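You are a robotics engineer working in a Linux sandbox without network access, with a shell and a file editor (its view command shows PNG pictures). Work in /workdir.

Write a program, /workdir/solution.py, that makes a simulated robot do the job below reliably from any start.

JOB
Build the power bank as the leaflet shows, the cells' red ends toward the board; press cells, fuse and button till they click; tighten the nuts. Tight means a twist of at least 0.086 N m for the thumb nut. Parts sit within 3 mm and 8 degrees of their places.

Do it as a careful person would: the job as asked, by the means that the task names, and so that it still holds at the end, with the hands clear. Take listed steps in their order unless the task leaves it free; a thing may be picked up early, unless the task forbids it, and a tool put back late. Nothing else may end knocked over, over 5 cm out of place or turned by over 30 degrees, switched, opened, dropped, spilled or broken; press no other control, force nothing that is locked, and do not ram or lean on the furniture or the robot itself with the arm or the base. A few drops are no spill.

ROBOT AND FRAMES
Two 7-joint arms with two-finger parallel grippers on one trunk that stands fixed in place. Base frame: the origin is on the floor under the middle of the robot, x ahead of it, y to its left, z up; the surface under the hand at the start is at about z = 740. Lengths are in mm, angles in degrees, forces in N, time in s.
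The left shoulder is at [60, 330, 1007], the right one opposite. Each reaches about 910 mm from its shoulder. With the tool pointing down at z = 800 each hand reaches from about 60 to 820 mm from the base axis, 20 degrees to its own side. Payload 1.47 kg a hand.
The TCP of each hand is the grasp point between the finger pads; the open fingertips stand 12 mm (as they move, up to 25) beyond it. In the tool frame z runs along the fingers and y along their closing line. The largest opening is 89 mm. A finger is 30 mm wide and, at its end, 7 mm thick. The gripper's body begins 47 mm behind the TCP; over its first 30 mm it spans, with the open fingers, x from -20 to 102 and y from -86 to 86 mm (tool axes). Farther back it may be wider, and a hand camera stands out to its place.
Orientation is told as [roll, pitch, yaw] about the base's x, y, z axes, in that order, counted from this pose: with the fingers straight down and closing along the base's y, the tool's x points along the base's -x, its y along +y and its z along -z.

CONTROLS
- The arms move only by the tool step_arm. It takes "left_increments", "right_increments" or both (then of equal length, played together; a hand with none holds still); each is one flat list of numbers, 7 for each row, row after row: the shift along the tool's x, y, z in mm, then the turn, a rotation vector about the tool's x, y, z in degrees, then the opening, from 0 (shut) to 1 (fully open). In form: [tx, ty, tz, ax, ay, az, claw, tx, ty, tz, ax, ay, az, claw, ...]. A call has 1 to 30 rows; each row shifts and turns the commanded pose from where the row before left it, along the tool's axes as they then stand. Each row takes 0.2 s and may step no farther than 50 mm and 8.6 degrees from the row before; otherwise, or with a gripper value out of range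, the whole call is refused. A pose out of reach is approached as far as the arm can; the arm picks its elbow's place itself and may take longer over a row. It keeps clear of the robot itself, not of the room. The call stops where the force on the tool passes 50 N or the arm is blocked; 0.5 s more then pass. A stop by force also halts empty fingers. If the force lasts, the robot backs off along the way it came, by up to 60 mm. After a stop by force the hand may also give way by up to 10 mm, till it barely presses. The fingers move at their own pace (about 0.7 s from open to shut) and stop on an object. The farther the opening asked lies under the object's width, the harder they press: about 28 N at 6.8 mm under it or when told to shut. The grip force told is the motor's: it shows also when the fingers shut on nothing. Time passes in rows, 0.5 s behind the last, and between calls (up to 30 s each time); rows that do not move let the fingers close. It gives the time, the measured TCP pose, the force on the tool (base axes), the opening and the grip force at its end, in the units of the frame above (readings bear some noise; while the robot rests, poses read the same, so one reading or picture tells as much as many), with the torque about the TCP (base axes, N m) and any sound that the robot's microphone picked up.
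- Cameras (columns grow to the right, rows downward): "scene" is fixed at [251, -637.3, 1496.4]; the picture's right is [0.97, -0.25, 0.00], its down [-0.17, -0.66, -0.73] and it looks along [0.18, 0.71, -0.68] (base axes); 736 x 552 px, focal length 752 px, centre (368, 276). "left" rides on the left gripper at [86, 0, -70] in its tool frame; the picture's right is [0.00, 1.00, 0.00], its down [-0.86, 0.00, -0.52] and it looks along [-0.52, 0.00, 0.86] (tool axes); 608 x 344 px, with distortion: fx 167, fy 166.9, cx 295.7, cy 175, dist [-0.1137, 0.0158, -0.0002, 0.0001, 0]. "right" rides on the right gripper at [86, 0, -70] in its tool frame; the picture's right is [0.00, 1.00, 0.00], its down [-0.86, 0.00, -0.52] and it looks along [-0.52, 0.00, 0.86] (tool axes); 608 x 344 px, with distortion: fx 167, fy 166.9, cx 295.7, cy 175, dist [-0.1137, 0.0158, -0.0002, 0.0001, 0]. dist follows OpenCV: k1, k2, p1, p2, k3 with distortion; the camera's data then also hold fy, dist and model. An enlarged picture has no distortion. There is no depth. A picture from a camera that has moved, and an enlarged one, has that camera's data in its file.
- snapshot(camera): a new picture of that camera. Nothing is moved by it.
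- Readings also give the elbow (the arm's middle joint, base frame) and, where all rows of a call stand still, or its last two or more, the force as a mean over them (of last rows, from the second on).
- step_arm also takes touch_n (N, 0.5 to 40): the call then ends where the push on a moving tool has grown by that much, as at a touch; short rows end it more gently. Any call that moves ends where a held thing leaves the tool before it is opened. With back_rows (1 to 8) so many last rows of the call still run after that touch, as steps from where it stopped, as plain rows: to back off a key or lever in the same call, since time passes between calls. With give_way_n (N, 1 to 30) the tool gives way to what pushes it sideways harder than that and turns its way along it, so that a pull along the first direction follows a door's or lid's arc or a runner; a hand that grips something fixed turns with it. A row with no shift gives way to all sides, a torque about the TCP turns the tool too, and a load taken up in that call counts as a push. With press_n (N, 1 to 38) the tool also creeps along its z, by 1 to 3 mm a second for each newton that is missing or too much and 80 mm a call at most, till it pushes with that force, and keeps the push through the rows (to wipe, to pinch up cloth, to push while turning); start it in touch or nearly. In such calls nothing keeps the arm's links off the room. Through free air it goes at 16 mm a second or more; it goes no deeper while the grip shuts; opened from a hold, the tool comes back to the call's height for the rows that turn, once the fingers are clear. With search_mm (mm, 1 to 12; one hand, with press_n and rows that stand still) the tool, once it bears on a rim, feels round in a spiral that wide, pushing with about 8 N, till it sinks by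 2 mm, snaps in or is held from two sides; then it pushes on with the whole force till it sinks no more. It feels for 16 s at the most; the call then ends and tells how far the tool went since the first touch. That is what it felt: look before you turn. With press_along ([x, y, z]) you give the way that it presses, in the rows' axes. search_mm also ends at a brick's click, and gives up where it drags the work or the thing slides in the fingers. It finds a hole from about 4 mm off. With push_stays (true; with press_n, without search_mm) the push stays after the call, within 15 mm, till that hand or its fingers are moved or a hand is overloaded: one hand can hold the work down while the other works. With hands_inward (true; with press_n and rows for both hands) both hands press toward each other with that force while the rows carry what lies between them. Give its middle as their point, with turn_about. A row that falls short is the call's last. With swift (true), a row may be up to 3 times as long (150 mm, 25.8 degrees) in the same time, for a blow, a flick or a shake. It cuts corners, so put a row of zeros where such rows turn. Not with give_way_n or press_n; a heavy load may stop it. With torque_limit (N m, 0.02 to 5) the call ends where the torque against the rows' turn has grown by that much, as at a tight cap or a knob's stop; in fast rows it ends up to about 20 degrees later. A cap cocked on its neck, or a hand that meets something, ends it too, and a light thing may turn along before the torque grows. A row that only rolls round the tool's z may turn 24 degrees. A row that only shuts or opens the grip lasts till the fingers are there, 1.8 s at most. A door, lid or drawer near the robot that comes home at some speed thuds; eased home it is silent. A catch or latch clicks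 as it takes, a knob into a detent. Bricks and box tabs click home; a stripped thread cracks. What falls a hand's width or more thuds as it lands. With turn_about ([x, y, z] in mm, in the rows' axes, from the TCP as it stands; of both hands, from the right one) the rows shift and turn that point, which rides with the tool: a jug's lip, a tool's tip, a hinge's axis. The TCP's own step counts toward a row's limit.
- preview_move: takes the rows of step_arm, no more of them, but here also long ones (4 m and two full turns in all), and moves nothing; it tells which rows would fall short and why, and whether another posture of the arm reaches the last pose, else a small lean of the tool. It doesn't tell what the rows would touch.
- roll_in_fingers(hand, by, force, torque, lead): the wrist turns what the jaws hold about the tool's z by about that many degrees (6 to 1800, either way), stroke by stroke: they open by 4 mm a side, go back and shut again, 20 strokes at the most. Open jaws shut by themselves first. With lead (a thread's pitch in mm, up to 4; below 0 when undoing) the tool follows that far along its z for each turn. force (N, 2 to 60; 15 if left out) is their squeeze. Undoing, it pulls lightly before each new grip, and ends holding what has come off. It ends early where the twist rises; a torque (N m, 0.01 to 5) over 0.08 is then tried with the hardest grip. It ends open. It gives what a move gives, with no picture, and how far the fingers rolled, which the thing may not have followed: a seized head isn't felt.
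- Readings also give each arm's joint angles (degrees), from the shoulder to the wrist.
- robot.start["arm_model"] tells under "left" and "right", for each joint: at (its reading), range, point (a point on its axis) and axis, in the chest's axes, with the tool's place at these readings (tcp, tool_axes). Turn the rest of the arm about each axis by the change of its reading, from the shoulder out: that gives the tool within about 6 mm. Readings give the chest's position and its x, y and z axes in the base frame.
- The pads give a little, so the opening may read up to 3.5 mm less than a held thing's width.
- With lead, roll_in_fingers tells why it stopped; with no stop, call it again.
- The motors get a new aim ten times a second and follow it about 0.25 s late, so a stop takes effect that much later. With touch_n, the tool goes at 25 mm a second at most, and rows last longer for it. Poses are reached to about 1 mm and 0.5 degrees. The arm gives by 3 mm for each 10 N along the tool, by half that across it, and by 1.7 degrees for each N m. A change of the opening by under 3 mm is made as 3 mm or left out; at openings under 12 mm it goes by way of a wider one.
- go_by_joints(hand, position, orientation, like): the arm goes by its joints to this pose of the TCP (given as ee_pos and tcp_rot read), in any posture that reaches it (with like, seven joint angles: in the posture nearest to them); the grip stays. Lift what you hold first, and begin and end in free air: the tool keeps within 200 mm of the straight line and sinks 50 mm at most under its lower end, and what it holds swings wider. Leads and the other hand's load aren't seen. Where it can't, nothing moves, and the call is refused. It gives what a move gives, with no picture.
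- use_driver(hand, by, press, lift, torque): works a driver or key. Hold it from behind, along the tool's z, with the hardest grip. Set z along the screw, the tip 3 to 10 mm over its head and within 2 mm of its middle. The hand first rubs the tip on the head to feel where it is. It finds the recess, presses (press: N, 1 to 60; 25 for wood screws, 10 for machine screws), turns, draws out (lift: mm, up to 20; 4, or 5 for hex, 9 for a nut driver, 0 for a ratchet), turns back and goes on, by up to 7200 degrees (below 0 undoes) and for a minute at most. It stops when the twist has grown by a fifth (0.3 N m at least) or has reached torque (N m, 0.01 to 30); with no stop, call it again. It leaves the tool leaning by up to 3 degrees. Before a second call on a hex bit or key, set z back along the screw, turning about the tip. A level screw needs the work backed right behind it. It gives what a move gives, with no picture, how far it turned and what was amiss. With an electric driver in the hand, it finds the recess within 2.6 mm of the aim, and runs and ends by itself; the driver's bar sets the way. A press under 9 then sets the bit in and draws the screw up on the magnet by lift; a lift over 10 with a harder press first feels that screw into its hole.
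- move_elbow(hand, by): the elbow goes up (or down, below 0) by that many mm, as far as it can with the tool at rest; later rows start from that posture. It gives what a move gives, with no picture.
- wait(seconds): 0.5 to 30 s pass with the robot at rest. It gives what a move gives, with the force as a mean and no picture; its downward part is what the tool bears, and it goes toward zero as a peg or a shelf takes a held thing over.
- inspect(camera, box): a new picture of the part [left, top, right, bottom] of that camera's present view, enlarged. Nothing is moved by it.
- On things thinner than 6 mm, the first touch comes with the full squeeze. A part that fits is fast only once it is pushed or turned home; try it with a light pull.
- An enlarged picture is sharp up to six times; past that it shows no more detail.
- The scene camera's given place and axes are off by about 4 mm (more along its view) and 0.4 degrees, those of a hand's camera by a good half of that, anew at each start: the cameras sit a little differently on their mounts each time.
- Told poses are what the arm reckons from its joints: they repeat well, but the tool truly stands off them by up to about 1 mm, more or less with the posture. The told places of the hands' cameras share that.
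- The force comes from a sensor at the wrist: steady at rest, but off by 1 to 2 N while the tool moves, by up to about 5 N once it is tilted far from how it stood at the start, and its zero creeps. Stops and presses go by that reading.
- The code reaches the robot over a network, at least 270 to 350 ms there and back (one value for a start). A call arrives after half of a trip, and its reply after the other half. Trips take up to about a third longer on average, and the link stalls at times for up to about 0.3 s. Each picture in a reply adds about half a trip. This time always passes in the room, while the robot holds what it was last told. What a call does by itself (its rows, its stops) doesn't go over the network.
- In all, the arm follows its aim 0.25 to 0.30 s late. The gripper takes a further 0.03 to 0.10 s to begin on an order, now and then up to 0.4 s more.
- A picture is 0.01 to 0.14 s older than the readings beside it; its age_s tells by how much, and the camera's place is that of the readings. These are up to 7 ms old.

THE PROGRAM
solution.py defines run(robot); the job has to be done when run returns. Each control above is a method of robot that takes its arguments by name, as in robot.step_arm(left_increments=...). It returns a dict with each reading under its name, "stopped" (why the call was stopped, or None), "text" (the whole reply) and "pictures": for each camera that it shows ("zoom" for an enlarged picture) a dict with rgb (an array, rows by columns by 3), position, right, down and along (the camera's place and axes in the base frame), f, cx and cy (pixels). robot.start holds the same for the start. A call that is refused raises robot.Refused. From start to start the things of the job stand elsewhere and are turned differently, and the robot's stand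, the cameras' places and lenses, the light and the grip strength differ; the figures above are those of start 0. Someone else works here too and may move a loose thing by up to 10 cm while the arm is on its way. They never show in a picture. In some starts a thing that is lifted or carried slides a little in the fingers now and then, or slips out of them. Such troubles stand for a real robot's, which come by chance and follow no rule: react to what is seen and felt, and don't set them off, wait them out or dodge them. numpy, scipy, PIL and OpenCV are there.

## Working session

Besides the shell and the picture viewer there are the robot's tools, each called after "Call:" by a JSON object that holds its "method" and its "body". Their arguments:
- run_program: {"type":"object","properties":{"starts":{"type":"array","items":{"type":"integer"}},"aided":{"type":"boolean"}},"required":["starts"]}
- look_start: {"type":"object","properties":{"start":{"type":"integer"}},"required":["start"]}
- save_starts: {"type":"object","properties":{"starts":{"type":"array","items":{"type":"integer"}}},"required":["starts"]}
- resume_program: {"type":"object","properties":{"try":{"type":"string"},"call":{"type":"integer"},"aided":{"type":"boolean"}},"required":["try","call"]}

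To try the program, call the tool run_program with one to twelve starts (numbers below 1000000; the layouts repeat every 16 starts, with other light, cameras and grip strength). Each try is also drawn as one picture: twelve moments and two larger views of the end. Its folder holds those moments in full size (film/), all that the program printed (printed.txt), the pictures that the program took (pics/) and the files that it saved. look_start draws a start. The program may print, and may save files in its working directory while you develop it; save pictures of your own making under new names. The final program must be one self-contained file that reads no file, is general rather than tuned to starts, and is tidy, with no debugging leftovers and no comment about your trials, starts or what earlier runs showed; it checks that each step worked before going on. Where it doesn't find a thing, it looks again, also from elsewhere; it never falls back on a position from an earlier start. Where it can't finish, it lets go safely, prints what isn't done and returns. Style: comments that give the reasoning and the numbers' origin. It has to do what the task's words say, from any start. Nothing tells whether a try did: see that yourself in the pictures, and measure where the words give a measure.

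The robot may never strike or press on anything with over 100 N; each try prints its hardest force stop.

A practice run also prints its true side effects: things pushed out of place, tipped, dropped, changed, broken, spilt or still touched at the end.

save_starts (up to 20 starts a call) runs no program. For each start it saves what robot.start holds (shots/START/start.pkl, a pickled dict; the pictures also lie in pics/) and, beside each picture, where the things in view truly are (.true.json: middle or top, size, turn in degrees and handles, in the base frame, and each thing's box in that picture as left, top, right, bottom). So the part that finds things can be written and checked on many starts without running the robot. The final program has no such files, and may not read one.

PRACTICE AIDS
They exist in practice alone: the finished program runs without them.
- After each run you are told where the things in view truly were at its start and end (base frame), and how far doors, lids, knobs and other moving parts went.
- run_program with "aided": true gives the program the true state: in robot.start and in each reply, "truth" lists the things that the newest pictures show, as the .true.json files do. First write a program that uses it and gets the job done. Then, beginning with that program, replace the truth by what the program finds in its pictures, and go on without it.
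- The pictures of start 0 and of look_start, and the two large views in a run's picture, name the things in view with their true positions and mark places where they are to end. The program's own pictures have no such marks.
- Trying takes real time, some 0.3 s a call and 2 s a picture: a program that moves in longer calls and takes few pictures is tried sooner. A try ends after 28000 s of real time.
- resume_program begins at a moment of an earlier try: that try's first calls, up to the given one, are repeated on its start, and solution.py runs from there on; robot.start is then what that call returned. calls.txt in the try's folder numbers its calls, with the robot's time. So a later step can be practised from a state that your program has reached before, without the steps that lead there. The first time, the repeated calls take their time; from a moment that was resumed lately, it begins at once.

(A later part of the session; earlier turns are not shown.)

```bash
cd /workdir && cat sol/04_arm.py
```

```text
# ---------------------------------------------------------------- arms and their cameras

OPEN = 88.7
WRIST = 247            # from the TCP back to the wrist, by the arm's model
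NEAREST, FARTHEST = 275, 704  # the wrist's range from the shoulder, a little within what the arm can do
CARRY_Z = TABLE_Z + 60  # nothing of the kit stands higher than 53 mm


def between(start, goal, step):
    """Poses along the straight way, at most this far and 8 degrees apart."""
    way = np.concatenate([goal[:3, 3] - start[:3, 3], rotation_vector(goal[:3, :3] @ start[:3, :3].T)])
    count = int(np.ceil(max(np.linalg.norm(way[:3]) / step, np.linalg.norm(way[3:]) / 8, 1e-6)))
    return [nudged(start, way * (i + 1) / count) for i in range(count)]


def backed(T, distance):
    """The tool drawn back along its fingers."""
    return T @ at(z=-distance)


def raised(T, distance):
    return at(z=distance) @ T


class Eye:
    """A hand's camera."""

    def __init__(self, arm):
        self.arm, self.lens = arm, arm.robot.start["pictures"][arm.hand]
        self.mount = inverse(arm.tool) @ camera_pose(self.lens)
        self.correction, self.table_colour = np.eye(4), None

    def look(self, points):
        """An enlarged view that holds these points."""
        arm, lens = self.arm, self.lens
        q = carry(inverse(arm.tool @ self.mount), points)
        flat = q[:, :2] / np.maximum(q[:, 2:], 20)
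        square = np.minimum((flat ** 2).sum(1, keepdims=True), 4)
        uv = [lens["cx"], lens["cy"]] + lens["f"] * flat * (1 + lens["dist"][0] * square + lens["dist"][1] * square ** 2)
        size = np.array(lens["rgb"].shape[1::-1], float)
        low, high = np.clip(uv.min(0), 0, size), np.clip(uv.max(0), 0, size)
        half = size * np.clip(((high - low) / size).max(), 1 / 6, 1) / 2  # sharp up to six times
        middle = np.clip((low + high) / 2, half, size - half)
        box = [float(v) for v in (*(middle - half), *(middle + half))]
        picture = arm.robot.inspect(camera=arm.hand, box=box)["pictures"]["zoom"]
        return View(picture, self, camera_pose(picture) @ inverse(self.mount), arm.opening)


@dataclass
class Held:
    model: Model
    pose: np.ndarray  # in the tool's frame


class Arm:
    """One arm. Each has its own idea of the case's and the table's place, as its told poses are off by a millimetre."""

    def __init__(self, robot, hand):
        self.robot, self.hand, self.side = robot, hand, 1 if hand == "left" else -1
        self.shoulder = np.array([60.0, 330.0 * self.side, 1007.0])
        self.read(robot.start)
        self.aim, self.asked = self.tool, OPEN  # the commanded pose and opening
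        self.eye, self.held, self.case = Eye(self), None, None
        self.table_z, self.parked = TABLE_Z, False

    def read(self, reply):
        axes = Rotation.from_euler("xyz", reply[self.hand + "_tcp_rot"], degrees=True).as_matrix() @ DOWN
        self.tool = pose(reply[self.hand + "_ee_pos"], axes)
        self.opening, self.joints = reply[self.hand + "_gripper_width"], reply[self.hand + "_joint angles"]
        self.clicked = any(sound in reply["text"].partition("heard")[2] for sound in ("snap", "click"))

    def wrist(self, T):
        return T[:3, 3] - WRIST * T[:3, 2] - self.shoulder

    def roll(self, T):
        """The last joint's angle at this pose, with the elbow straight up."""
        return wrap(self.side * (tool_yaw(T) - bearing(self.wrist(T))) - 180)

    def strain(self, T):
        """How awkward the pose is: about 0 to 1, or infinite where the arm should not go."""
        wrist, roll = self.wrist(T), abs(self.roll(T))
        # Near the last joint's limit of 175 degrees the elbow swings far out to spare it.
        if np.hypot(*wrist[:2]) < NEAREST or np.linalg.norm(wrist) > FARTHEST or roll > 150:
            return np.inf
        if T[1, 3] * self.side < -280 or span(wrist, (0, -2 * self.shoulder[1])) < 250:  # the other arm is there
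            return np.inf
        return (roll / 200) ** 2 + ((np.linalg.norm(wrist) - 480) / 400) ** 2

    def follow(self, path, **options):
        """Moves through these poses. Tells whether a touch (touch_n) ended the move."""
        self.parked = False
        for first in range(0, len(path), 30):
            poses, rows = [self.aim] + path[first:first + 30], []
            for step in (inverse(a) @ b for a, b in zip(poses, poses[1:])):
                rows += [float(v) for v in (*step[:3, 3], *rotation_vector(step[:3, :3]), self.asked / OPEN)]
            reply = self.robot.step_arm(**{self.hand + "_increments": rows}, **options)
            self.read(reply)
            why, self.aim = reply["stopped"], self.tool
            if why and "as much as was asked" in why:
                return True
            if self.held and self.opening < 1:
                raise Dropped(carry(self.tool, self.held.pose[:3, 3]))
            if why:
                raise Setback(f"the {self.hand} arm stopped: {why}")
            if "press_n" not in options:
                if np.linalg.norm(self.tool[:3, 3] - poses[-1][:3, 3]) > 6:
                    raise Setback(f"the {self.hand} arm fell short")
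                # The reading has its jitter and the commanded pose its drift: the truth lies between.
                self.aim = nudged(poses[-1], np.concatenate([
                    self.tool[:3, 3] - poses[-1][:3, 3], rotation_vector(self.tool[:3, :3] @ poses[-1][:3, :3].T)]) / 2)
        return False

    def move(self, goal, step=40):
        self.follow(between(self.aim, goal, step))

    def feel(self, goal, near):
        """Goes toward goal along the fingers, slowly over the last `near` mm; gives how much of the way was left."""
        # The arm runs on for a third of a second after a touch, and each millimetre adds 3 N.
        turn_in = backed(goal, near)
        path = between(self.aim, turn_in, 5) if self.left(goal) > near + 0.5 else [backed(goal, self.left(goal) - 0.5)]
        touched = self.follow(path + between(path[-1], goal, 1.2), touch_n=3)
        return self.left(goal) if touched else 0.0

    def left(self, goal):
        return float((goal[:3, 3] - self.tool[:3, 3]) @ goal[:3, 2])

    def press(self, force):
        self.follow([self.aim] * 2, press_n=force)

    def grip(self, opening):
        self.asked = min(opening, OPEN)
        if opening:
            self.held = None
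        self.follow([self.aim])

    def lowest(self, T):
        """The height of the fingertips, or of what they hold, with the tool at T."""
        points = [(x, 0, fingertip(0)) for x in (-15, 15)]
        if self.held:
            points += list(carry(self.held.pose, self.held.model.corners))
        return carry(T, points)[:, 2].min()

    def above(self, T, z=CARRY_Z):
        return raised(T, max(0.0, z - self.lowest(T)))

    def rise(self):
        if self.lowest(self.aim) < CARRY_Z - 5:
            self.move(self.above(self.aim), 25)

    def travel(self, goal, opening=None):
        """Goes to goal over everything, turning the way that the last joint has room for, and comes to rest."""
        self.rise()
        self.asked = self.asked if opening is None else min(opening, OPEN)
        start = self.aim
        swing = wrap(tool_yaw(goal) - tool_yaw(start))
        room = bearing(self.wrist(goal)) - bearing(self.wrist(start)) + self.side * (self.roll(goal) - self.joints[6])
        swing += 360 * round((room - swing) / 360)
        lean = rotation_vector(start[:3, :3].T @ turn(z=-swing) @ goal[:3, :3])
        shift = goal[:3, 3] - start[:3, 3]
        count = int(np.ceil(max(np.hypot(span(shift, (0, 0)), 2 * shift[2]) / 40, (abs(swing) + np.linalg.norm(lean)) / 8, 1)))
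        keep_out = min(300, *(np.hypot(*self.wrist(T)[:2]) for T in (start, goal)))
        path = []
        for t in np.arange(1, count + 1) / count:
            high = t * t if shift[2] < 0 else t * (2 - t)  # stay high for as long as possible
            T = pose(start[:3, 3] + shift * [t, t, high], turn(z=swing * t) @ start[:3, :3] @ turn(*lean * t))
            wrist = self.wrist(T)[:2]
            T[:2, 3] += unit(wrist) * max(0.0, keep_out - np.linalg.norm(wrist))
            path += between(path[-1] if path else start, T, 48)
        self.follow(path + [goal])
        if abs(self.joints[2]) > 60:  # the elbow has swung out on the way; reach and roll are reckoned with it up
            self.read(self.robot.move_elbow(hand=self.hand, by=300))
            self.aim = self.tool

    def park(self):
        """Beside the robot and high up, out of the other arm's way."""
        if not self.parked:
            goal = tool_at(300, 500 * self.side, 1000, 180 + 35 * self.side)
            self.travel(goal)
            if abs(self.joints[2]) > 60:  # the elbow has swung out on the way
                self.read(self.robot.go_by_joints(hand=self.hand, position=goal[:3, 3].tolist(),
                                                  orientation=[0, 0, tool_yaw(goal)], like=[-35, -30, 0, 140, 0, 70, 0]))
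                self.aim = self.tool
            self.parked = True
```

```bash
cd /workdir && cat sol/05_kit.py sol/06_bench.py
```

```text
# ---------------------------------------------------------------- the kit and the leaflet

@dataclass
class Rest:
    """A way in which a part can lie: the axis that is up, the one along its length, and its size from above."""
    up: np.ndarray
    along: np.ndarray
    length: float
    width: float
    round: bool = False
    ground: str = "table"  # what it most likely lies on

    def axes(self, yaw):
        return turn(z=yaw) @ frame(self.along, self.up).T


@dataclass
class Grip:
    """A way to hold a part: to seat it, to turn it upright by way of the other hand, or just to shift it."""
    use: str
    up: np.ndarray      # the part's axis that points at the hand
    across: np.ndarray  # the one along which the fingers close
    width: float
    middles: tuple      # where the fingers' middle may lie along across x up, the best first
    tips: tuple         # where their tips may lie along up, the best first

    def holds(self):
        """The tool's poses in the part's frame, each with a cost."""
        side = np.cross(self.across, self.up)
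        for middle in self.middles:
            for rank, tip in enumerate(self.tips):
                for x in (side, -side):
                    if self.use != "turn" or x[2] < 0:  # the top must stick out away from the camera
                        yield (pose(middle * side + (tip + fingertip(self.width)) * self.up, frame(x, -self.up)),
                               (abs(middle) - abs(self.middles[0])) / 20 + rank * 0.3)


@dataclass(eq=False)
class Kind:
    name: str
    model: Model
    tint: str
    rests: list
    grips: list
    turns: int          # how many turns about z leave it the same
    slack: float        # a part that stops higher than this over its seat has missed its guides
    forces: tuple = ()  # pushes to try, one after the other, till it clicks
    axis: np.ndarray = None  # if it is round about one
    taken: Grip = None       # how the second hand takes it
    stand: float = 0.0       # how high over the table its stand holds it upright

    def shown(self, T):
        """The model of what can be seen of it when it is left to itself at T."""
        return SLOTTED_PLATE if self.model is PLATE and T[2, 2] > 0.9 else self.model

    def symmetries(self):
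        return [at(yaw=360 * i / self.turns) for i in range(self.turns)]

    def upright(self, T):
        """A lying round part looks the same however it is rolled: the roll that its rests and grips reckon with."""
        if self.axis is None or abs(T[2, :3] @ self.axis) > 0.7:
            return T
        along = T[:3, :3] @ self.axis
        return pose(T[:3, 3], frame(along, UP - along[2] * along) @ frame(self.axis, X if self.axis[2] else UP).T)

    def level(self, T):
        """The nearest pose in which it lies flat."""
        T = self.upright(T)
        up = T[:3, np.abs(T[2, :3]).argmax()]
        return pose(T[:3, 3], swivel(up * np.sign(up[2]), UP) @ T[:3, :3])

    def foot(self, T):
        return carry(T, self.model.corners)[:, 2].min()


def swivel(a, b):
    """The least rotation that takes direction a to b."""
    normal = np.cross(a, b)
    return turn(*unit(normal) * np.degrees(np.arctan2(np.linalg.norm(normal), a @ b)))


def both_ways(*distances):
    return (0, *distances, *(-d for d in distances))


# A finger is 30 mm wide. To be turned, a part is held with its top 6 to 9 mm beside the
# fingers, and the second hand takes it 1.5 mm less deep than that.
PLATE_RESTS = [Rest(UP, X, 49, 5, ground="wood"), Rest(Y, X, 49, 24)]
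PLATE_FLAT = [Grip("turn", Y, X, 49, (-11,), (-0.8,)), Grip("shift", Y, X, 49, both_ways(10, 20), (-0.8,)),
              Grip("shift", Y, UP, 24, both_ways(10, 20, 30), (-0.8,))]


def plate_kind(tip):
    grip = Grip("seat", UP, Y, 3.1, (0,), (tip,))
    return Kind("contact plate", PLATE, "green", PLATE_RESTS, [grip, *PLATE_FLAT], 2, 3.0, taken=grip, stand=3.0)


PLATES = plate_kind(5.5)
END_PLATE = plate_kind(8.5)  # the fingers don't fit between the case's corner posts, so they stay over its rim
CELLS = Kind("cell", CELL, "blue", [Rest(UP, X, 60, 18)],
             [Grip("seat", UP, Y, CELL_D, both_ways(6, 12), (-2.8, -1.4)),
              Grip("shift", UP, Y, CELL_D, (18, -18, 26, -26), (-2.8, -1.4)),
              Grip("shift", UP, X, 64.8, both_ways(10), (-3, 0))], 1, 4.0, (14, 22, 30, 36), X)
CLAMPS = Kind("cell clamp", CLAMP, "grey", [Rest(UP, X, 49, 14)],
              [Grip("seat", UP, Y, 14, both_ways(5), (-2.2,)),
               Grip("shift", UP, Y, 14, both_ways(12, 20, 28), (-2.2, 0)),
               Grip("shift", UP, X, 49, both_ways(8, 15), (-2.2, 0))], 2, 2.5)
BOARDS = Kind("circuit board", BOARD, "green", [Rest(UP, X, 46, 46)],
              [Grip("seat", UP, X, 16, (4,), (5.5,))], 1, 2.0)  # by the switch, clear of the fuse's holder
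FUSES = Kind("fuse", FUSE, "orange", [Rest(Y, X, 19, 11)],
             [Grip("turn", Y, X, 19, (-16,), (-1.8,)), Grip("shift", Y, X, 19, both_ways(7, 14), (-1.8, 0)),
              Grip("shift", Y, UP, 17.5, both_ways(9, 18), (-1.8,))], 2, 7.0, (10, 16, 22, 28, 34),
             taken=Grip("seat", UP, X, 19, (9,), (0.5,)))  # the fingers stand aside, clear of the case's wall
CAPS = Kind("button cap", CAP, "red", [Rest(X, UP, 16, 13), Rest(UP, X, 13, 13, True)],
            [Grip("seat", UP, Y, 13, (0,), (1,)), Grip("shift", UP, Y, 13, both_ways(6, 11), (1,)),
             Grip("turn", X, Y, 13, (15.5,), (-4, -2)), Grip("shift", X, Y, 13, both_ways(8, 15), (-4, -2)),
             Grip("shift", X, UP, 16, both_ways(8, 14), (-4, 1))], 24, 2.8, (10, 16, 24), UP,
            Grip("seat", UP, Y, 13, (0,), (1,)))
COVERS = Kind("cover", COVER, "clear", [Rest(UP, X, 224, 56)],
              [Grip("seat", UP, Y, 56, both_ways(15, 30), (-1.5,))], 1, 2.5, stand=14.0)
NUTS = Kind("thumb nut", NUT, "brass", [Rest(UP, X, 16, 16, True), Rest(X, UP, 11, 16)],
            [Grip("seat", UP, Y, 15.8, (0,), (-2.5, 0)), Grip("shift", UP, Y, 15.8, (6, -6, 11, -11), (-2.5, 2)),
             Grip("turn", X, Y, 15.8, (16.5,), (-4.5, -2)), Grip("shift", X, Y, 15.8, both_ways(8, 14), (-4.5, -2))],
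            24, 9.0, axis=UP, taken=Grip("shift", UP, Y, 15.8, (0,), (0,)))

BOARD_SEAT = at(0, BOARD_Y, BOARD_Z + 1, -90)
COVER_TOP = RIM + 5
STUD = Model([rod(0, 0, 4, (COVER_TOP - 3, STUD_TOP), "brass", rounding=(0, 1))], 0.5)


@dataclass
class Step:
    kind: Kind
    seat: np.ndarray        # the part's pose in the case
    lowest_tip: float = 0.0  # where the fingers must let it drop, how far down they may go


# The leaflet's order. It leaves free whether the fuse or the cap comes first.
STEPS = [*(Step(PLATES, at(0, y, FLOOR + 12)) for y in PLATE_Y[:2]),
         Step(END_PLATE, at(0, PLATE_Y[2], FLOOR + 12), RIM + 0.3),
         *(Step(CELLS, at(x, y, FLOOR + CELL_D / 2, -90), RIM + 0.5) for y in BAY_Y for x in BAY_X),
         *(Step(CLAMPS, at(0, y, CELL_TOP + 3.7)) for y in BAY_Y),
         Step(BOARDS, BOARD_SEAT),
         Step(FUSES, BOARD_SEAT @ at(0.95, 17.1, 8.8 + 5.5)),
         Step(CAPS, BOARD_SEAT @ at(0, 0, 13 + 8)),
         Step(COVERS, at(0, 0, RIM + 2.5, -90)),
         *(Step(NUTS, at(x, y, COVER_TOP + 5.5)) for x, y in STUDS)]


# ---------------------------------------------------------------- finding and measuring parts

def sightings(kind, views, low, high, table_z, step, least):
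    """Places that look like such a part from above, best first: (score, pose, rest)."""
    found = []
    for rest in kind.rests:
        heights = kind.model.corners @ rest.up
        plan = Plan(views, low, high, table_z + 0.75 * np.ptp(heights), step)
        pattern = blot(kind.tint, rest.ground, rest.length, rest.width, rest.round)
        for score, point, yaw in plan.match(pattern, least, max(12, rest.length / 2)):
            found.append((score, pose((*point[:2], table_z - heights.min()), rest.axes(yaw)), rest))
    return sorted(found, key=lambda f: -f[0])


def on_sight_line(T, view, rises):
    return [pose(view.slide(T[:3, 3], T[2, 3] + rise), T[:3, :3]) for rise in rises]


def recognise(kind, T, rest, views):
    """Fits a sighting in the first of the views, trying each way round and each height that it might lie at."""
    model, options = kind.shown(T), []
    spin = 0 if rest.round else 12 if rest.length < 100 else 3
    along = frame(T[:3, :3] @ rest.along, UP)
    for yaw in [0] if rest.round else range(0, 360, 90 if rest.length == rest.width else 180):
        guess = pose(T[:3, 3], turn(z=yaw) @ T[:3, :3])
        for reach, step, width, some in ((6, 1.5, 1.5, views[:1]), (2, 0.7, 0.8, views)):
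            guess, _ = search(model, around(guess, (reach + rest.length / 25, reach, 0, 0, 0, spin * reach / 6),
                                            (step, step, 1, 1, 1, max(spin, 1) * step / 6), along), some, width)
            rises = np.arange(0, 46, 1.5) + T[2, 3] - guess[2, 3]
            guess, score = search(model, on_sight_line(guess, views[0], rises), views, width)
        options.append((score, guess))
    return max(options, key=lambda o: o[0])[1]


def measure(kind, T, views, table_z):
    """Fits a part that lies near T, flat or leaning on something, in views from several places."""
    model = kind.shown(T)
    tilts = [0 if abs(T[2, i]) > 0.7 or (kind.axis is not None and kind.axis[i]) else 27 for i in range(3)]
    leaning, _ = search(model, around(T, (0, 0, 0, *tilts), (1, 1, 1, 4.5, 4.5, 4.5), T[:3, :3]), views, 1.2)
    leaning, _ = search(model, around(leaning, (2, 2, 3, *np.sign(tilts) * 3), (1, 1, 1, 3, 3, 3), T[:3, :3]), views, 0.8)
    leaning = refine(model, leaning, views, (2, 2, 2, 4, 4, 4))
    flat = refine(model, kind.level(T), views, (2, 2, 2, 0.1, 0.1, 4))
    fits = [(leaning.match - 0.08, leaning), (flat.match, flat)]
    # Most likely it lies on the table, whose height was felt, or on its stand.
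    sink = kind.foot(flat.pose) - table_z - (kind.stand if T[2, 2] > 0.9 else 0)
    if abs(sink) < 10:
        lying, = on_sight_line(flat.pose, views[0], [-sink])
        lying, _ = search(model, around(lying, (1.5, 1.5, 0, 0, 0, 0), (0.5,) * 6), views, 0.6)
        lying = refine(model, lying, views, (2, 2, 0.25, 0.1, 0.1, 4))
        fits.append((lying.match + 0.1, lying))
    fit = max(fits, key=lambda f: f[0])[1]
    fit.pose = hole_down(fit.pose, views) if kind is CAPS else hole_ahead(fit.pose, views) if kind is COVERS else fit.pose
    fit.pose = kind.upright(fit.pose)
    return fit


def parts_near(kind, point, views, table_z):
    """Fits of what looks like such a part in any of the views, the likeliest and nearest first."""
    reach, step = (130, 2) if kind is COVERS else (85, 1)
    found = [(score - span(T[:3, 3], point) / 100, T, rest, view) for view in views
             for score, T, rest in sightings(kind, [view], point[:2] - reach, point[:2] + reach, table_z, step, 0.35)[:6]]
    found.sort(key=lambda f: -f[0])
    for _ in range(4):
        same = [span(f[1][:3, 3], found[0][1][:3, 3]) < 10 for f in found]
        rivals = {id(rest): (T, rest, view) for (_, T, rest, view), near in zip(found[::-1], same[::-1]) if near}
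        found = [f for f, near in zip(found, same) if not near]
        fits = [measure(kind, recognise(kind, T, rest, sorted(views, key=lambda v: v is not view)), views, table_z)
                for T, rest, view in rivals.values()]
        if fits:
            yield max(fits, key=lambda fit: fit.match)


def hole_down(T, views):
    """The cap's pose with its hole at -z. Only that dark spot tells its ends apart."""
    facing = [T[:3, 2] @ unit(view.camera[:3, 3] - T[:3, 3]) for view in views]
    best = np.abs(facing).argmax()
    end, view = np.sign(facing[best]), views[best]
    if abs(facing[best]) < 0.25:
        return T
    spot, face = (np.median(sample(view.rgb[..., 0], view.project(carry(T, rod(0, 0, d, (0, 0)).corners(8 * end)))))
                  for d in (2, 8))
    note("cap end", facing, spot, face)  # dev
    return T if (spot < 0.8 * face) == (end < 0) else T @ pose(axes=turn(x=180))


def hole_ahead(T, views):
    """The cover's pose with the button's hole at +x: there its tint is missing in every view."""
    def tinted(P):
        ring = carry(P, rod(-BOARD_Y, 0, 8, (0, 0)).corners(0))
        return max(sample(view.tint("clear"), view.project(ring)).mean() for view in views)
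    return min((T, T @ at(yaw=180)), key=tinted)


def spill(kind, T, views, tint):
    """How much of this colour lies just outside of the part's outline, on each of its sides."""
    outlines = [Outline(kind.shown(T), T, view) for view in views]
    sides = np.concatenate([o.sides for o in outlines])
    outside = np.concatenate([sample(o.view.tint(tint), o.uv + 2 * o.scale * o.normal) for o in outlines])
    return [outside[sides == side].mean() for side in range(6) if (sides == side).sum() >= 5] or [1.0]


def genuine(kind, fit, views, table_z, built):
    """Whether a fit is the loose part itself, and not a piece of something else of its colour."""
    T = fit.pose
    if fit.match < 0.35 or colour_share(kind, T, views) < 0.4 or max(spill(kind, T, views, kind.tint)) > 0.5:
        return False
    if any(model.contains(carry(inverse(P) @ T, kind.model.corners / 2)).any() for model, P in built if model is not CASE):
        return False
    if kind is CLAMPS:  # the bars of the cover's stand look alike through the cover
        return min(spill(kind, T, views, "clear")) < 0.5 or kind.foot(T) > table_z + COVERS.stand
    if kind.model is PLATE and fit.match < 0.65:  # a piece of the circuit board looks like a plate
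        board = next(parts_near(BOARDS, T[:3, 3], views, table_z), None)
        return board is None or board.match < 0.35 or span(board.pose[:3, 3], T[:3, 3]) > 30
    return True


def colour_share(kind, T, views):
    """How much of the part's outline is filled with its colour, in the view with the least glare."""
    masks = [silhouette(kind.model, T, view) for view in views]
    return max(float(view.tint(kind.tint)[mask].sum()) / max(mask.sum(), 1) for view, mask in zip(views, masks))


# ---------------------------------------------------------------- the bench

def square(middle, half):
    return np.array(middle) + [(x, y, 0) for x in (-half, half) for y in (-half, half)]


class Bench:
    """What views from high up tell: the table's edges, the leaflet's foot, free places and likely parts."""
    LOW, HIGH = (160, -400), (860, 400)  # all that the arms reach in front of the robot

    def __init__(self, views):
        self.views, self.leads = views, {}
        self.plan = plan = Plan(views, self.LOW, self.HIGH, TABLE_Z, 2)
        table = cv2.medianBlur((plan.layer("table") > 0.5).astype(np.uint8), 3)
        self.room = cv2.distanceTransform(table, cv2.DIST_L2, 3) * plan.step
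        count, labels, stats, _ = cv2.connectedComponentsWithStats((self.room > 6).astype(np.uint8))
        if count < 2:
            raise Stuck("the table is not in view")
        areas = stats[1:, cv2.CC_STAT_AREA]
        wide = np.isin(labels, 1 + np.flatnonzero(areas > 0.1 * areas.max())).astype(np.uint8)
        self.top = cv2.fillConvexPoly(np.zeros(table.shape, np.float32), cv2.convexHull(cv2.findNonZero(wide)), 1)
        self.last_x = self.LOW[0] + plan.step * (len(table) - table[::-1].argmax(0))  # where the table is last seen

    def case_guess(self):
        """The case is the long grey thing on a wooden jig."""
        pattern = [Patch("grey", 1, 216, 50), Patch("grey", -1, 224, 56, border=8), Patch("wood", 0.5, 224, 56, border=6)]
        found = Plan(self.views, self.LOW, self.HIGH, TABLE_Z + 20, 3).match(pattern, 0.9, 250)
        return at(*found[0][1][:2], TABLE_Z, found[0][2] - 90) if found else None

    def leaflet_foot(self, case):
        ys = self.LOW[1] + self.plan.step * np.arange(len(self.last_x))
        return np.percentile(self.last_x[np.abs(ys - case[1, 3]) < 200], 10)

    def on_table(self, points):
        return self.plan.read(self.top, points) > 0.5

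    def leads_for(self, kind):
        """Where such parts seem to lie. The list is kept, so that a lead is followed only once."""
        if kind.name not in self.leads:
            found = []
            for _, T, _ in sightings(kind, self.views, self.LOW, self.HIGH, TABLE_Z, 2, 0.45):
                if self.on_table(square(T[:3, 3], 8)).any() and all(span(T[:3, 3], p) > 15 for p in found):
                    found.append(T[:3, 3])
            if kind.model is PLATE:  # they share their colour with the circuit board
                found.sort(key=lambda p: any(span(p, board) < 38 for board in self.leads_for(BOARDS)[:1]))
            self.leads[kind.name] = found
        return self.leads[kind.name]


class Relief:
    """How high things stand round a part, told from their colours in a view from above."""
    HEIGHTS = {"table": 0, "wood": 7.2, "black": 8, "brass": 12, "orange": 12, "red": 20, "blue": 20, "clear": 20, "green": 28}
    UNKNOWN = 40

    def __init__(self, view, kind, T, bench, table_z, built):
        self.plan = plan = Plan([view], T[:2, 3] - 90, T[:2, 3] + 90, table_z, 1)
        shares = np.array([plan.layer(t) for t in self.HEIGHTS] + [np.full(plan.known.shape, 0.4)])
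        heights = np.array([*self.HEIGHTS.values(), self.UNKNOWN], np.float32)[shares.argmax(0)]
        places = np.stack(np.meshgrid(*(np.arange(n) + low for n, low in zip(heights.shape, plan.low)), indexing="ij"), -1)
        heights[~bench.on_table(places) | ~plan.known] = 0
        itself = cv2.dilate(silhouette(kind.model, T, view).astype(np.uint8), np.ones((5, 5), np.uint8))
        heights[sample(itself, plan.pixels[0]) > 0] = 0
        heights = cv2.morphologyEx(heights, cv2.MORPH_OPEN, np.ones((3, 3), np.uint8))  # blended colours along edges
        broad = cv2.morphologyEx(heights, cv2.MORPH_OPEN, np.ones((9, 9), np.uint8))
        heights[(heights == self.UNKNOWN) & (broad < self.UNKNOWN)] = 12  # screw heads and highlights
        # The power bank is known better from its models than from its colours.
        solids = [carry(P, np.vstack([s.corners(s.bottom), s.corners(s.top)])) for model, P in built for s in model.solids]
        for corners in sorted(solids, key=lambda c: c[:, 2].max()):
            hull = cv2.convexHull(np.round((corners[:, :2] - plan.low)[:, ::-1] * 16).astype(np.int32))
            cv2.fillConvexPoly(heights, hull, float(corners[:, 2].max() - table_z), shift=4)
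        self.heights = heights + table_z

    def overlap(self, points):
        """How many of these points lie under the surface of something."""
        rows, columns = np.clip(np.round(points[:, :2] - self.plan.low).astype(int), 0, len(self.heights) - 2).T
        heights = self.heights[rows, columns]
        return int(((heights > points[:, 2]) & (heights > self.plan.z + 1)).sum())


@cache
def finger_soles(width, opening, margin):
    """Points, 1.5 mm apart, on the undersides of the fingers and on the way that they close along."""
    points, inner = [], width / 2 + 1
    for rise, thickness in ((0, 7.5), (8, 9), (17, 16), (38, 40)):
        outer = opening / 2 + thickness + margin
        ys = np.linspace(inner, outer, int((outer - inner) / 1.5) + 2)
        points += [(x, side * y, fingertip(width) - rise)
                   for x in np.linspace(-15 - margin, 15 + margin, 21) for y in ys for side in (-1, 1)]
        inner = outer
    return np.array(points)
```

```bash
cd /workdir && sed -n 1,270p sol/07_job.py
```

```text
# ---------------------------------------------------------------- the job

# The outermost points of the gripper and its camera, in the tool's frame.
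HAND = np.array([(x, side * y, z) for x, y, z in ((108, 28, -47), (20, 86, -47), (-20, 86, -47), (15, 22, 25), (-15, 22, 25))
                 for side in (-1, 1)], float)


@dataclass
class Grasp:
    cost: float
    arm: Arm
    grip: Grip
    tool: np.ndarray
    opening: float
    part: np.ndarray  # the part's pose, out of its symmetric ones, that the grip refers to


def squared(pose_in_hand, grip):
    """A part's pose between the pads once they have centred and aligned it."""
    across = pose_in_hand[:3, :3] @ grip.across
    return pose(pose_in_hand[:3, 3] * [1, 0, 1], swivel(across, Y * np.sign(across[1])) @ pose_in_hand[:3, :3])


class Job:
    def __init__(self, robot):
        self.arms = [Arm(robot, "right"), Arm(robot, "left")]
        self.robot, self.done, self.surveys = robot, [], 0
        self.bench, self.leaflet_x = None, np.inf
        self.hints = []   # places to look at first for the present step's part
        self.failed = []  # tool poses at which the fingers met something

    def other(self, arm):
        return self.arms[arm is self.arms[0]]

    def strain(self, arm, T):
        points = carry(T, HAND)  # the leaflet leans back by 31 degrees from its foot
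        return arm.strain(T) if (points[:, 0] < self.leaflet_x - 8 + 0.55 * (points[:, 2] - TABLE_Z)).all() else np.inf

    def go(self, arm, goal, opening=None):
        self.other(arm).park()
        arm.travel(goal, opening)

    def built(self, arm, but=None):
        """The models of what has been put together so far, with their poses."""
        things = [(CASE, arm.case)] + [(step.kind.model, arm.case @ step.seat) for step in self.done]
        return [thing for thing in things if thing[0] is not but]

    # ------------------------------------------------------------ getting to know the place

    def survey(self):
        """Maps the bench from high up; each time from another place, as glare and shadows depend on it."""
        x, views = (500, 400, 590)[self.surveys % 3], []
        self.surveys += 1
        for arm in self.arms:
            arm.rise()
        for arm in sorted(self.arms, key=lambda a: a.parked):
            arm.travel(tool_at(x, 200 * arm.side, 1040, 90 * arm.side), OPEN)
        for arm in self.arms:
            own = [arm.eye.look([(a, b * arm.side, TABLE_Z) for a in xs for b in ys])
                   for xs in ((160, 520), (500, 860)) for ys in ((-10, 200), (190, 400))]
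            if arm.eye.table_colour is None:
                arm.eye.table_colour = table_colour(own)
            views += own
        self.bench = Bench(views)

    def find_kit(self):
        for _ in range(3):
            self.survey()
            case = self.bench.case_guess()
            if case is not None:
                self.leaflet_x = self.bench.leaflet_foot(case)
                note("case", case[:3, 3], "leaflet", self.leaflet_x)  # dev
                for arm in self.arms:
                    case = self.calibrate(arm, case)
                return
        raise Stuck("the case was not found")

    def calibrate(self, arm, case):
        """Corrects the arm's camera from four sides of the case, and feels how high the case's rim is."""
        views = []
        for roll, height in ((-120, 165), (-40, 95), (40, 165), (120, 95))[::1 if arm.joints[6] < 0 else -1]:
            heading = bearing(case[:3, 3] - arm.shoulder)
            self.go(arm, tool_at(*case[:2, 3], TABLE_Z + height, heading + arm.side * (roll + 180)), OPEN)
            views.append(arm.eye.look(square(carry(case, (0, 0, 20)), 60)))
        fits = [[find_case(case @ at(yaw=yaw), view, 9) for view in views] for yaw in (0, 180)]
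        fits = max(fits, key=lambda both: sum(fit.match for fit in both))  # which end is the board's
        middle = np.mean([fit.pose[:3, 3] for fit in fits], 0)
        case = at(*middle[:2], TABLE_Z, bearing(sum(fit.pose[:3, 0] for fit in fits)))
        note("cal fits", [round(f.match, 2) for f in fits], case[:3, 3], bearing(case[:3, 0]))  # dev
        rim = carry(case, (-26.5, 24, RIM + fingertip(0)))
        touch = min((tool_at(*rim, bearing(case[:3, 0]) + yaw) for yaw in (0, 180)), key=arm.strain)
        arm.travel(arm.above(touch), 0)
        if not arm.feel(raised(touch, -5), 11):
            raise Stuck("the case is not where it was seen")
        arm.table_z = TABLE_Z + arm.tool[2, 3] - rim[2]
        arm.rise()
        arm.case = calibrate(arm.eye, views, raised(case, arm.table_z - TABLE_Z))
        note("calibrated", arm.hand, arm.table_z, six(arm.eye.correction), six(arm.case))  # dev
        return case

    # ------------------------------------------------------------ finding a part and a way to grip it

    def look_down(self, kind, point, arms):
        """Two views: one from straight above, for the room round a part, and one from aside, for depth and free of glare."""
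        height, half = (190, 125) if kind is COVERS else (115, 62)
        options = []
        for arm in arms:
            for yaw in range(0, 360, 15):
                over = tool_at(*point[:2], TABLE_Z + height, yaw)
                T = over @ at(x=-86)  # the camera rides 86 mm beside the TCP
                cost = self.strain(arm, T) + 0.3 * arm.parked + 3 * (not NEAREST < np.hypot(*arm.wrist(over)[:2]) < FARTHEST)
                for rank, aside in enumerate((at(x=86), at(30, 85), at(30, -85))):
                    options.append((cost + self.strain(arm, T @ aside) + 0.2 * ((rank - self.surveys + 1) % 3), arm, T, aside))
        cost, arm, T, aside = min(options, key=lambda o: o[0])
        views = []
        for goal in (T, T @ aside) if cost < np.inf else ():
            self.go(arm, goal, OPEN)
            views.append(arm.eye.look(square((*point[:2], TABLE_Z), half)))
        return arm, views

    def spot(self, kind, point, arms):
        """Looks for a loose part near the point; gives the arm that saw it, its pose and the views, or None."""
        arm, views = self.look_down(kind, point, arms)
        built = self.built(arm)
        seen = [view.behind(built) for view in views]
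        for fit in parts_near(kind, point, seen, arm.table_z):
            for view in seen: note("spot", kind.name, six(fit.pose), fit.match, view=view, fits=[(kind.shown(fit.pose), fit.pose)])  # dev
            if fit.pose[0, 3] < self.leaflet_x - 5 and genuine(kind, fit, seen, arm.table_z, built):
                return arm, fit.pose, views
        return None

    def locate(self, step):
        """Follows the hints and then the map's leads; when they run out, maps the bench anew."""
        kind, last = step.kind, None
        for fresh in range(4):
            if fresh:
                self.survey()
            leads = self.bench.leads_for(kind)
            leads[:] = [p for p in leads if p[0] < self.leaflet_x - 5]
            leads.sort(key=lambda p: bool(np.all(np.abs(carry(inverse(self.arms[0].case), p)[:2]) < (34, 118))))
            if last is not None and leads:  # most likely it is the one nearest to where it was missed
                leads.insert(0, leads.pop(int(np.argmin([span(p, last) for p in leads[:4]]))))
            for _ in range(len(self.hints) + min(len(leads), 5)):
                hinted = bool(self.hints)
                point = self.hints.pop() if hinted else leads.pop(0)
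                found = self.spot(kind, point, self.arms)
                if found:
                    leads[:] = [p for p in leads if span(p, found[1][:3, 3]) > 15]
                    return found
                last = point if last is None else last
                if not fresh:
                    break
        raise Stuck(f"no {kind.name} was found")

    def seat_strain(self, arm, step, hold):
        """The least strain with which a part that is held so goes into its seat, and its turn there."""
        return min(((self.strain(arm, arm.case @ step.seat @ S @ hold), S) for S in step.kind.symmetries()), key=lambda o: o[0])

    def grasps(self, step, T, arms):
        """All grasps that the arms can do on a part at T, with their costs, obstacles aside."""
        kind = step.kind
        for grip in kind.grips:
            parts = [T @ S for S in kind.symmetries()]
            upward = [P[2, :3] @ grip.up for P in parts]
            parts = [P for P, up in zip(parts, upward) if up > max(0.75, max(upward) - 1e-3 - (1 - max(upward)) * (grip.up[2] > 0))]
            for arm in arms if parts else []:
                for hold, cost in grip.holds():
                    if grip.use == "seat":
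                        cost += self.seat_strain(arm, step, hold)[0]
                    elif grip.use == "turn" and kind.taken.use == "seat":
                        cost += min(self.seat_strain(self.other(arm), step, h)[0] for h, _ in kind.taken.holds())
                    # Any grip will do to shift a part to where a better one can be had.
                    use = "shift" if cost == np.inf else grip.use
                    cost = (0.5 if cost == np.inf else cost) + 4 * (use == "shift")
                    for P in parts:
                        tool, lean = self.leaning(arm, P @ hold, grip.width)
                        if lean and use != "shift":
                            continue
                        total = cost + self.strain(arm, tool) + lean / 10
                        if total < np.inf:
                            yield Grasp(total, arm, replace(grip, use=use), tool, 0, P)

    @staticmethod
    def leaning(arm, tool, width):
        """Beyond the reach of an upright tool, it leans outward about its fingertips. Gives the pose and the angle."""
        wrist = arm.wrist(tool)
        beyond = np.linalg.norm(wrist) - FARTHEST
        if not 0 < beyond < 100:
            return tool, 0.0
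        angle = np.degrees(np.arcsin((beyond + 3) / (WRIST + fingertip(width))))
        tips = at(z=fingertip(width))
        leant = nudged(tool @ tips, np.array([0, 0, 0, *(angle * unit(np.cross(wrist, UP)))])) @ inverse(tips)
        corners = [(x, y, fingertip(width)) for x in (-15, 15) for y in (-width / 2 - 8, width / 2 + 8)]
        return raised(leant, max(0.0, arm.table_z + 0.7 - carry(leant, corners)[:, 2].min())), angle

    def plan(self, step, T, relief, arms, present):
        """The best grasp that leaves the fingers clear of what lies round the part."""
        best = None
        for grasp in sorted(self.grasps(step, T, arms), key=lambda g: g.cost):
            if best and grasp.cost > best.cost:
                break
            grasp.cost += 0.6 * (grasp.arm is not present)
            grasp.cost += 6 * sum(span(F[:3, 3], grasp.tool[:3, 3]) < 5 and abs(F[:3, 0] @ grasp.tool[:3, 0]) > 0.97
                                  for F in self.failed)
            for gap, tight in ((4.5, 0), (2.8, 0.4), (1.6, 1.0)):
                opening = max(grasp.grip.width + 2 * gap, 12.5)  # narrower openings are reached by way of a wide one
                hits, near = (relief.overlap(carry(grasp.tool, finger_soles(grasp.grip.width, opening, margin)))
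                              for margin in (0, 2))
                cost = grasp.cost + tight + min(near, 20) / 25 + (5 + hits / 10 if hits > 3 else hits / 2)
                if best is None or cost < best.cost:
                    best = replace(grasp, cost=cost, opening=opening)
        if best is None:
            raise Setback("it lies so that no hand can take it")
        note("plan", best.arm.hand, best.grip.use, best.cost, best.opening, best.tool[:3, 3], tool_yaw(best.tool), relief=(relief, best))  # dev
        return best

    def aim_at(self, step):
        """Finds the part and brings a hand over it. Gives the grasp, measured from three places at least."""
        def best_grasp(arms):
            return self.plan(step, T, Relief(views[0], kind, T, self.bench, arm.table_z, self.built(arm)), arms, arm)

        kind = step.kind
        arm, T, views = self.locate(step)
        self.hints = [T[:3, 3]]
        grasp = best_grasp(self.arms)
        if grasp.arm is not arm:
            found = self.spot(kind, T[:3, 3], [grasp.arm])
            if not found:
                raise Setback("it is no longer where it was")
            arm, T, views = found
            grasp = best_grasp([arm])
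        for _ in range(3):
            hover = self.hover(arm, grasp.tool)
            arm.travel(hover, grasp.opening)
            views = views[:2] + [arm.eye.look(np.vstack([carry(T, kind.model.corners), square(T[:3, 3], 30)]))]
            seen = [view.behind(self.built(arm)) for view in views]
            fit = measure(kind, T, seen, arm.table_z)
            note("measure", six(fit.pose), fit.match, view=seen[-1], fits=[(kind.shown(fit.pose), fit.pose)])  # dev
            if fit.match < 0.25:
                raise Setback("it is no longer where it was")
            # The told poses differ a little from posture to posture, so the last view has the last word.
            T = refine(kind.shown(fit.pose), fit.pose, seen[-1:], (1, 1, 0.05, 0.05, 0.05, 0.3)).pose
            note("last word", six(T))  # dev
            grasp = best_grasp([arm])
            off = inverse(hover) @ self.hover(arm, grasp.tool)
            if span(off[:3, 3], (0, 0)) < 13 and np.linalg.norm(rotation_vector(off[:3, :3])) < 32:
                break
        return grasp

    @staticmethod
    def hover(arm, tool):
        return backed(tool, max(CARRY_Z - arm.lowest(tool), 35) / -tool[2, 2])

    # ------------------------------------------------------------ handling a part

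    def take(self, kind, grasp):
        arm = grasp.arm
        if abs(grasp.opening - arm.asked) > 0.1:
            arm.grip(OPEN if abs(grasp.opening - arm.asked) < 3.2 and grasp.opening > 60 else grasp.opening + 8)
            arm.grip(grasp.opening)
        way = arm.left(grasp.tool)
        arm.follow(between(arm.aim, backed(grasp.tool, way - 4), 10))
        left = arm.feel(grasp.tool, 4)
        if left > 1.8:
            self.failed.append(grasp.tool)
            raise Setback("the fingers met something on the way down")
        if left:
            arm.move(backed(arm.tool, 1.0))
        self.close(arm, kind, grasp.grip, grasp.part)
        arm.move(self.hover(arm, arm.aim), 20)
```

```bash
cd /workdir && sed -n 270,530p sol/07_job.py
```

```text
        arm.move(self.hover(arm, arm.aim), 20)

    @staticmethod
    def close(arm, kind, grip, T):
        arm.grip(0)
        if not grip.width - min(3.5, grip.width / 2) < arm.opening < grip.width + 2:  # the pads give a little
            arm.grip(max(grip.width, arm.opening) + 9)
            raise Setback("the fingers did not close on it as they should")
        arm.held = Held(kind.model, squared(inverse(arm.tool) @ T, grip))

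    def set_down(self, arm, step):
        """Lays the held part on a free place, turned so that a hand can go on with it from there."""
        kind, plan = step.kind, self.bench.plan
        now = arm.aim @ arm.held.pose
        flat = kind.level(now)
        flat[2, 3] += arm.table_z - kind.foot(flat)
        places = np.array([plan.place(*index) for index in np.argwhere(self.bench.room[::5, ::5] > 22) * 5])
        half = max(np.ptp(kind.model.corners[:, 0]) / 2 - 8, 0)
        options = []
        for yaw in range(0, 360, 20):
            along = half * (turn(z=yaw) @ flat[:3, 0])
            room = np.min([plan.read(self.bench.room, places + t * along) for t in (-1, 0, 1)], 0)
            merit = np.minimum(room, 45) - np.hypot(places[:, 0] - 430, places[:, 1]) / 20
            options += [(merit[i], pose((*places[i, :2], flat[2, 3]), turn(z=yaw) @ flat[:3, :3])) for i in merit.argsort()[-12:]]
        for _, T in sorted(options, key=lambda o: -o[0]):
            tool = T @ inverse(arm.held.pose)
            if self.strain(arm, tool) < 0.7 and any(g.grip.use != "shift" and g.cost < 1.5 for g in self.grasps(step, T, self.arms)):
                break
        else:
            T, tool = flat, flat @ inverse(arm.held.pose)
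        note("set down", six(T))  # dev
        self.go(arm, self.hover(arm, tool))
        arm.feel(backed(tool, -3), 7)
        arm.grip(max(arm.opening + 8, 12.5))
        arm.move(self.hover(arm, arm.aim), 20)
        self.hints = [T[:3, 3]]

    def hand_over(self, giver, step):
        """Turns a lying part upright: the hands meet at a right angle, each leaning by 45 degrees."""
        kind, taker, side = step.kind, self.other(giver), giver.side
        x = giver.case[0, 3]
        place = np.array([x + (75 if x < 480 else -75), 0, TABLE_Z + 120])  # beside the case, in case it should fall
        part = pose(place, frame((0, side, -1), (0, -side, -1)) @ giver.held.pose[:3, :3])
        giver.travel(part @ inverse(giver.held.pose))
        part = giver.tool @ giver.held.pose
        options = [(taker.strain(part @ S @ hold) + (self.seat_strain(taker, step, hold)[0] if kind.taken.use == "seat" else 0),
                    S, hold) for S in kind.symmetries() for hold, _ in kind.taken.holds()
                   if kind.axis is None or abs((part @ S @ hold)[0, 1]) > 0.99]
        _, S, hold = min(options, key=lambda o: o[0])
        part, views = part @ S, []
        for stand_off in (at(-35, 0, -65), at(0, 0, -20)):
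            goal = part @ hold @ stand_off
            taker.follow(between(taker.aim, goal, 20) + [goal]) if views else taker.travel(goal, max(kind.taken.width + 12, 14))
            views.append(taker.eye.look(part[:3, 3] + 25 * np.vstack([np.eye(3), -np.eye(3)]))
                         .behind([(fingers(giver.opening), giver.tool @ at(z=-1))]))
        axes = giver.tool[:3, :3]
        T, _ = search(kind.model, around(part, (3, 3, 3, 0, 0, 0), (0.75,) * 6, axes), views, 0.8)
        fit = refine(kind.model, T, views, (2, 2, 2, 0.7, 3, 0.7), part, axes)
        note("offered", six(inverse(part) @ fit.pose), fit.match, view=views[0], fits=[(kind.model, fit.pose)])  # dev
        note("offered", view=views[1], fits=[(kind.model, fit.pose)])  # dev
        if fit.match < 0.25:
            raise Setback("it was not seen in the other hand")
        goal = fit.pose @ hold
        taker.move(backed(goal, 12))
        if taker.feel(goal, 6) > 2:
            raise Setback("the second hand met something")
        self.close(taker, kind, kind.taken, fit.pose)
        giver.grip(giver.opening + 12)
        giver.move(backed(giver.aim, 60))
        giver.park()
        return taker

    def fetch(self, step):
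        """Gives the arm that holds the step's part, ready to be seated."""
        for _ in range(5):
            grasp = self.aim_at(step)
            self.take(step.kind, grasp)
            self.hints = []
            arm, use = grasp.arm, grasp.grip.use
            if use == "turn":
                arm, use = self.hand_over(arm, step), step.kind.taken.use
            if use == "seat":
                return arm
            self.set_down(arm, step)
        raise Setback("no good grip on it could be had")

    # ------------------------------------------------------------ seating a part

    def sight(self, arm, step, view):
        """The step's seat as this view shows it. The case has play in its jig, so it is measured each time."""
        seat = arm.case @ step.seat
        if step.kind is NUTS:  # the cover hides the case, but the studs stand out
            stud = pose((*seat[:2, 3], arm.case[2, 3]), arm.tool[:3, :3] @ DOWN)
            T, _ = search(STUD, around(stud, (3, 3, 0, 0, 0, 0), (0.3,) * 6), [view], 0.4)
            fit = refine(STUD, T, [view], (3, 3, 0.1, 0.1, 0.1, 0.1), stud, windows=(0.6, 0.4, 0.3))
            seat[:2, 3] = fit.pose[:2, 3]
            model = STUD  # dev
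        elif step.kind in (FUSES, CAPS):  # the board has play on its pegs
            board, view = arm.case @ BOARD_SEAT, view.behind(self.built(arm, BOARD))
            T, _ = search(BOARD, around(board, (2.5, 2.5, 0, 0, 0, 2), (0.5, 0.5, 1, 1, 1, 1)), [view], 0.6)
            fit = refine(BOARD, T, [view], (3, 3, 0.3, 0.1, 0.1, 2), board)
            seat = fit.pose @ inverse(BOARD_SEAT) @ step.seat
            model = BOARD  # dev
        else:
            fit = find_case(arm.case, view.behind(self.built(arm, CASE)))
            arm.case = fit.pose if fit.match > 0.3 else arm.case
            seat = arm.case @ step.seat
            model = CASE  # dev
        note("sight", six(fit.pose), fit.match, fit.spread[:3], view=view if model is STUD else view.behind(self.built(arm, model)), fits=[(model, fit.pose)])  # dev
        if fit.match < 0.3:
            raise Setback("its seat could not be made out")
        return seat

    def look_in(self, arm, step, S):
        """One view shows both the held part and its seat. Gives the tool's pose that brings them together."""
        kind, held = step.kind, arm.held
        seat = arm.case @ step.seat @ S
        goal = arm.above(seat @ inverse(held.pose), CARRY_Z + 12 * (kind is NUTS))
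        if kind is COVERS:  # it would hide the case
            goal = at(*(75 * seat[:2, 1])) @ goal
        self.go(arm, goal)
        points = np.vstack([square(seat[:3, 3], 105 if kind is COVERS else 12 if kind is NUTS else 30),
                            carry(arm.tool @ held.pose, kind.model.corners)])
        view = arm.eye.look(points)
        # Across the pads it lies where they are, and along them where it was gripped; it may have slid down.
        T, axes = view.tool @ held.pose, view.tool[:3, :3]
        slid, _ = search(kind.model, around(T, (0, 0.5, 6, 0, 0, 0), (0.5,) * 6, axes), [view], 0.6)
        fit = refine(kind.model, slid, [view], (0.6 if kind is COVERS else 0.2, 0.3, 2, 0.03, 0.1, 0.03), T, axes)
        note("in hand", six(held.pose), six(inverse(view.tool) @ fit.pose), fit.match, view=view, fits=[(kind.model, fit.pose)])  # dev
        if fit.match > 0.3:
            held.pose = inverse(view.tool) @ fit.pose
        return self.sight(arm, step, view.behind([(kind.model, view.tool @ held.pose)])) @ S @ inverse(held.pose)

    def put_in(self, arm, step):
        """Lowers the held part into its seat; where it catches, looks again and tries a little aside."""
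        kind = step.kind
        S = self.seat_strain(arm, step, inverse(arm.held.pose))[1]
        for aside in ((0, 0), (0, 0), (0.7, 0), (-0.7, 0), (0, 0.7), (0, -0.7), (1.4, 0), (-1.4, 0)):
            home = self.look_in(arm, step, S) @ at(*aside)
            end = raised(home, max(-2.0, arm.case[2, 3] + step.lowest_tip + fingertip(arm.opening) - home[2, 3]))
            arm.follow(between(arm.aim, raised(home, arm.left(home) - 4), 20))
            arm.feel(end, kind.slack + 10)
            high = arm.tool[2, 3] - max(home[2, 3], end[2, 3])
            note("lowered", high, (inverse(home) @ arm.tool)[:3, 3])  # dev
            if high < (1.0 if step.lowest_tip else kind.slack):
                return home
        raise Setback("it would not go into its seat")

    def click(self, arm, kind):
        for force in kind.forces:
            arm.press(force)
            if arm.clicked:
                return True
        return False

    def press_cell(self, arm, home):
        """The fingers are too thick to reach down beside a cell, so their shut tips push it home."""
        arm.follow(between(arm.aim, raised(arm.aim, 14), 14))
        arm.grip(0)
        top = tool_at(*home[:2], home[2] + CELL_D / 2 + fingertip(0), tool_yaw(arm.aim))
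        arm.move(raised(top, arm.left(top) - 2))
        if arm.feel(raised(top, -1), 8) > CELLS.slack + 1 or not (arm.clicked or self.click(arm, CELLS)):
            raise Setback("it did not click")

    def tighten(self, arm):
        """A margin over the 0.086 N m asked. The thread is M4, 0.7 mm a turn."""
        arm.held = None
        for _ in range(6):
            reply = self.robot.roll_in_fingers(hand=arm.hand, by=1800, lead=0.7, torque=0.12)
            arm.read(reply)
            arm.aim, arm.asked = arm.tool, arm.opening
            if reply["stopped"]:
                if "torque asked" in reply["stopped"]:
                    return
                break
        raise Setback("it did not come tight")

    def check(self, arm, step):
        """Looks whether the part sits where it belongs."""
        kind, seat = step.kind, arm.case @ step.seat
        arm.asked = OPEN if kind is COVERS else arm.asked
        arm.rise()
        arm.travel(arm.above(tool_at(*seat[:3, 3], tool_yaw(arm.aim)), CARRY_Z + 15), OPEN)
        view = arm.eye.look(square(seat[:3, 3], 105 if kind is COVERS else 35))
        if kind not in (COVERS, NUTS):
            seat = self.sight(arm, step, view.behind([(kind.model, seat)]))
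        view = view.behind(self.built(arm))
        T, _ = search(kind.model, around(seat, (2, 2, 0, 0, 0, 2), (0.5, 0.5, 1, 1, 1, 1)), [view], 0.6)
        fit = refine(kind.model, T, [view], (2, 2, 0.3, 0.5, 0.5, 2), seat)
        note("check", six(inverse(seat) @ fit.pose), fit.match, colour_share(kind, fit.pose, [view]), view=view, fits=[(kind.model, fit.pose)])  # dev
        if fit.match < 0.25 or span(fit.pose[:3, 3], seat[:3, 3]) > 2.5:
            raise Setback("it does not sit right")

    def do(self, step):
        kind = step.kind
        arm = self.fetch(step)
        home = self.put_in(arm, step)
        part = (home @ arm.held.pose)[:3, 3]
        self.hints = [part]
        if kind is NUTS:
            self.tighten(arm)
        else:
            if kind in (FUSES, CAPS) and not (arm.clicked or self.click(arm, kind)):
                raise Setback("it did not click")
            arm.grip(max(arm.opening + (10 if kind is COVERS else 5.5), 12.5))
            if kind is CELLS:
                self.press_cell(arm, part)
        self.check(arm, step)

    def let_go(self, step):
        """After a setback: hands apart and up, and what they still hold laid down."""
        for arm in self.arms:
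            if arm.held and arm.opening < 1:
                arm.held = None
            if arm.aim[2, 2] > -0.8 and not arm.held:
                arm.move(backed(arm.aim, 50))
            arm.rise()
        for arm in self.arms:
            if arm.held:
                self.set_down(arm, step)

    def build(self):
        self.find_kit()
        for step in STEPS[len(self.done):]:
            self.hints, self.failed = [], []
            checkpoint(self)  # dev
            setback = None
            for _ in range(8):
                try:
                    if setback:
                        self.let_go(step)
                    self.do(step)
                    self.done.append(step)
                    break
                except Setback as trouble:
                    print(f"{step.kind.name}: {trouble}")
                    note("SETBACK", trouble)  # dev
                    setback = trouble
                    if isinstance(trouble, Dropped):
                        self.hints = [trouble.place]
            else:
                raise Stuck(f"the {step.kind.name} could not be fitted")


def run(robot):
    robot = Recorder(robot)  # dev
    job = Job(robot)
    restore(job)  # dev
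    try:
        job.build()
        print("The power bank is built.")
    except (Stuck, Setback, robot.Refused) as trouble:
        print(f"Stopped: {trouble}. Not done: {', '.join(s.kind.name for s in STEPS[len(job.done):])}.")
    for arm in job.arms:
        arm.park()
```

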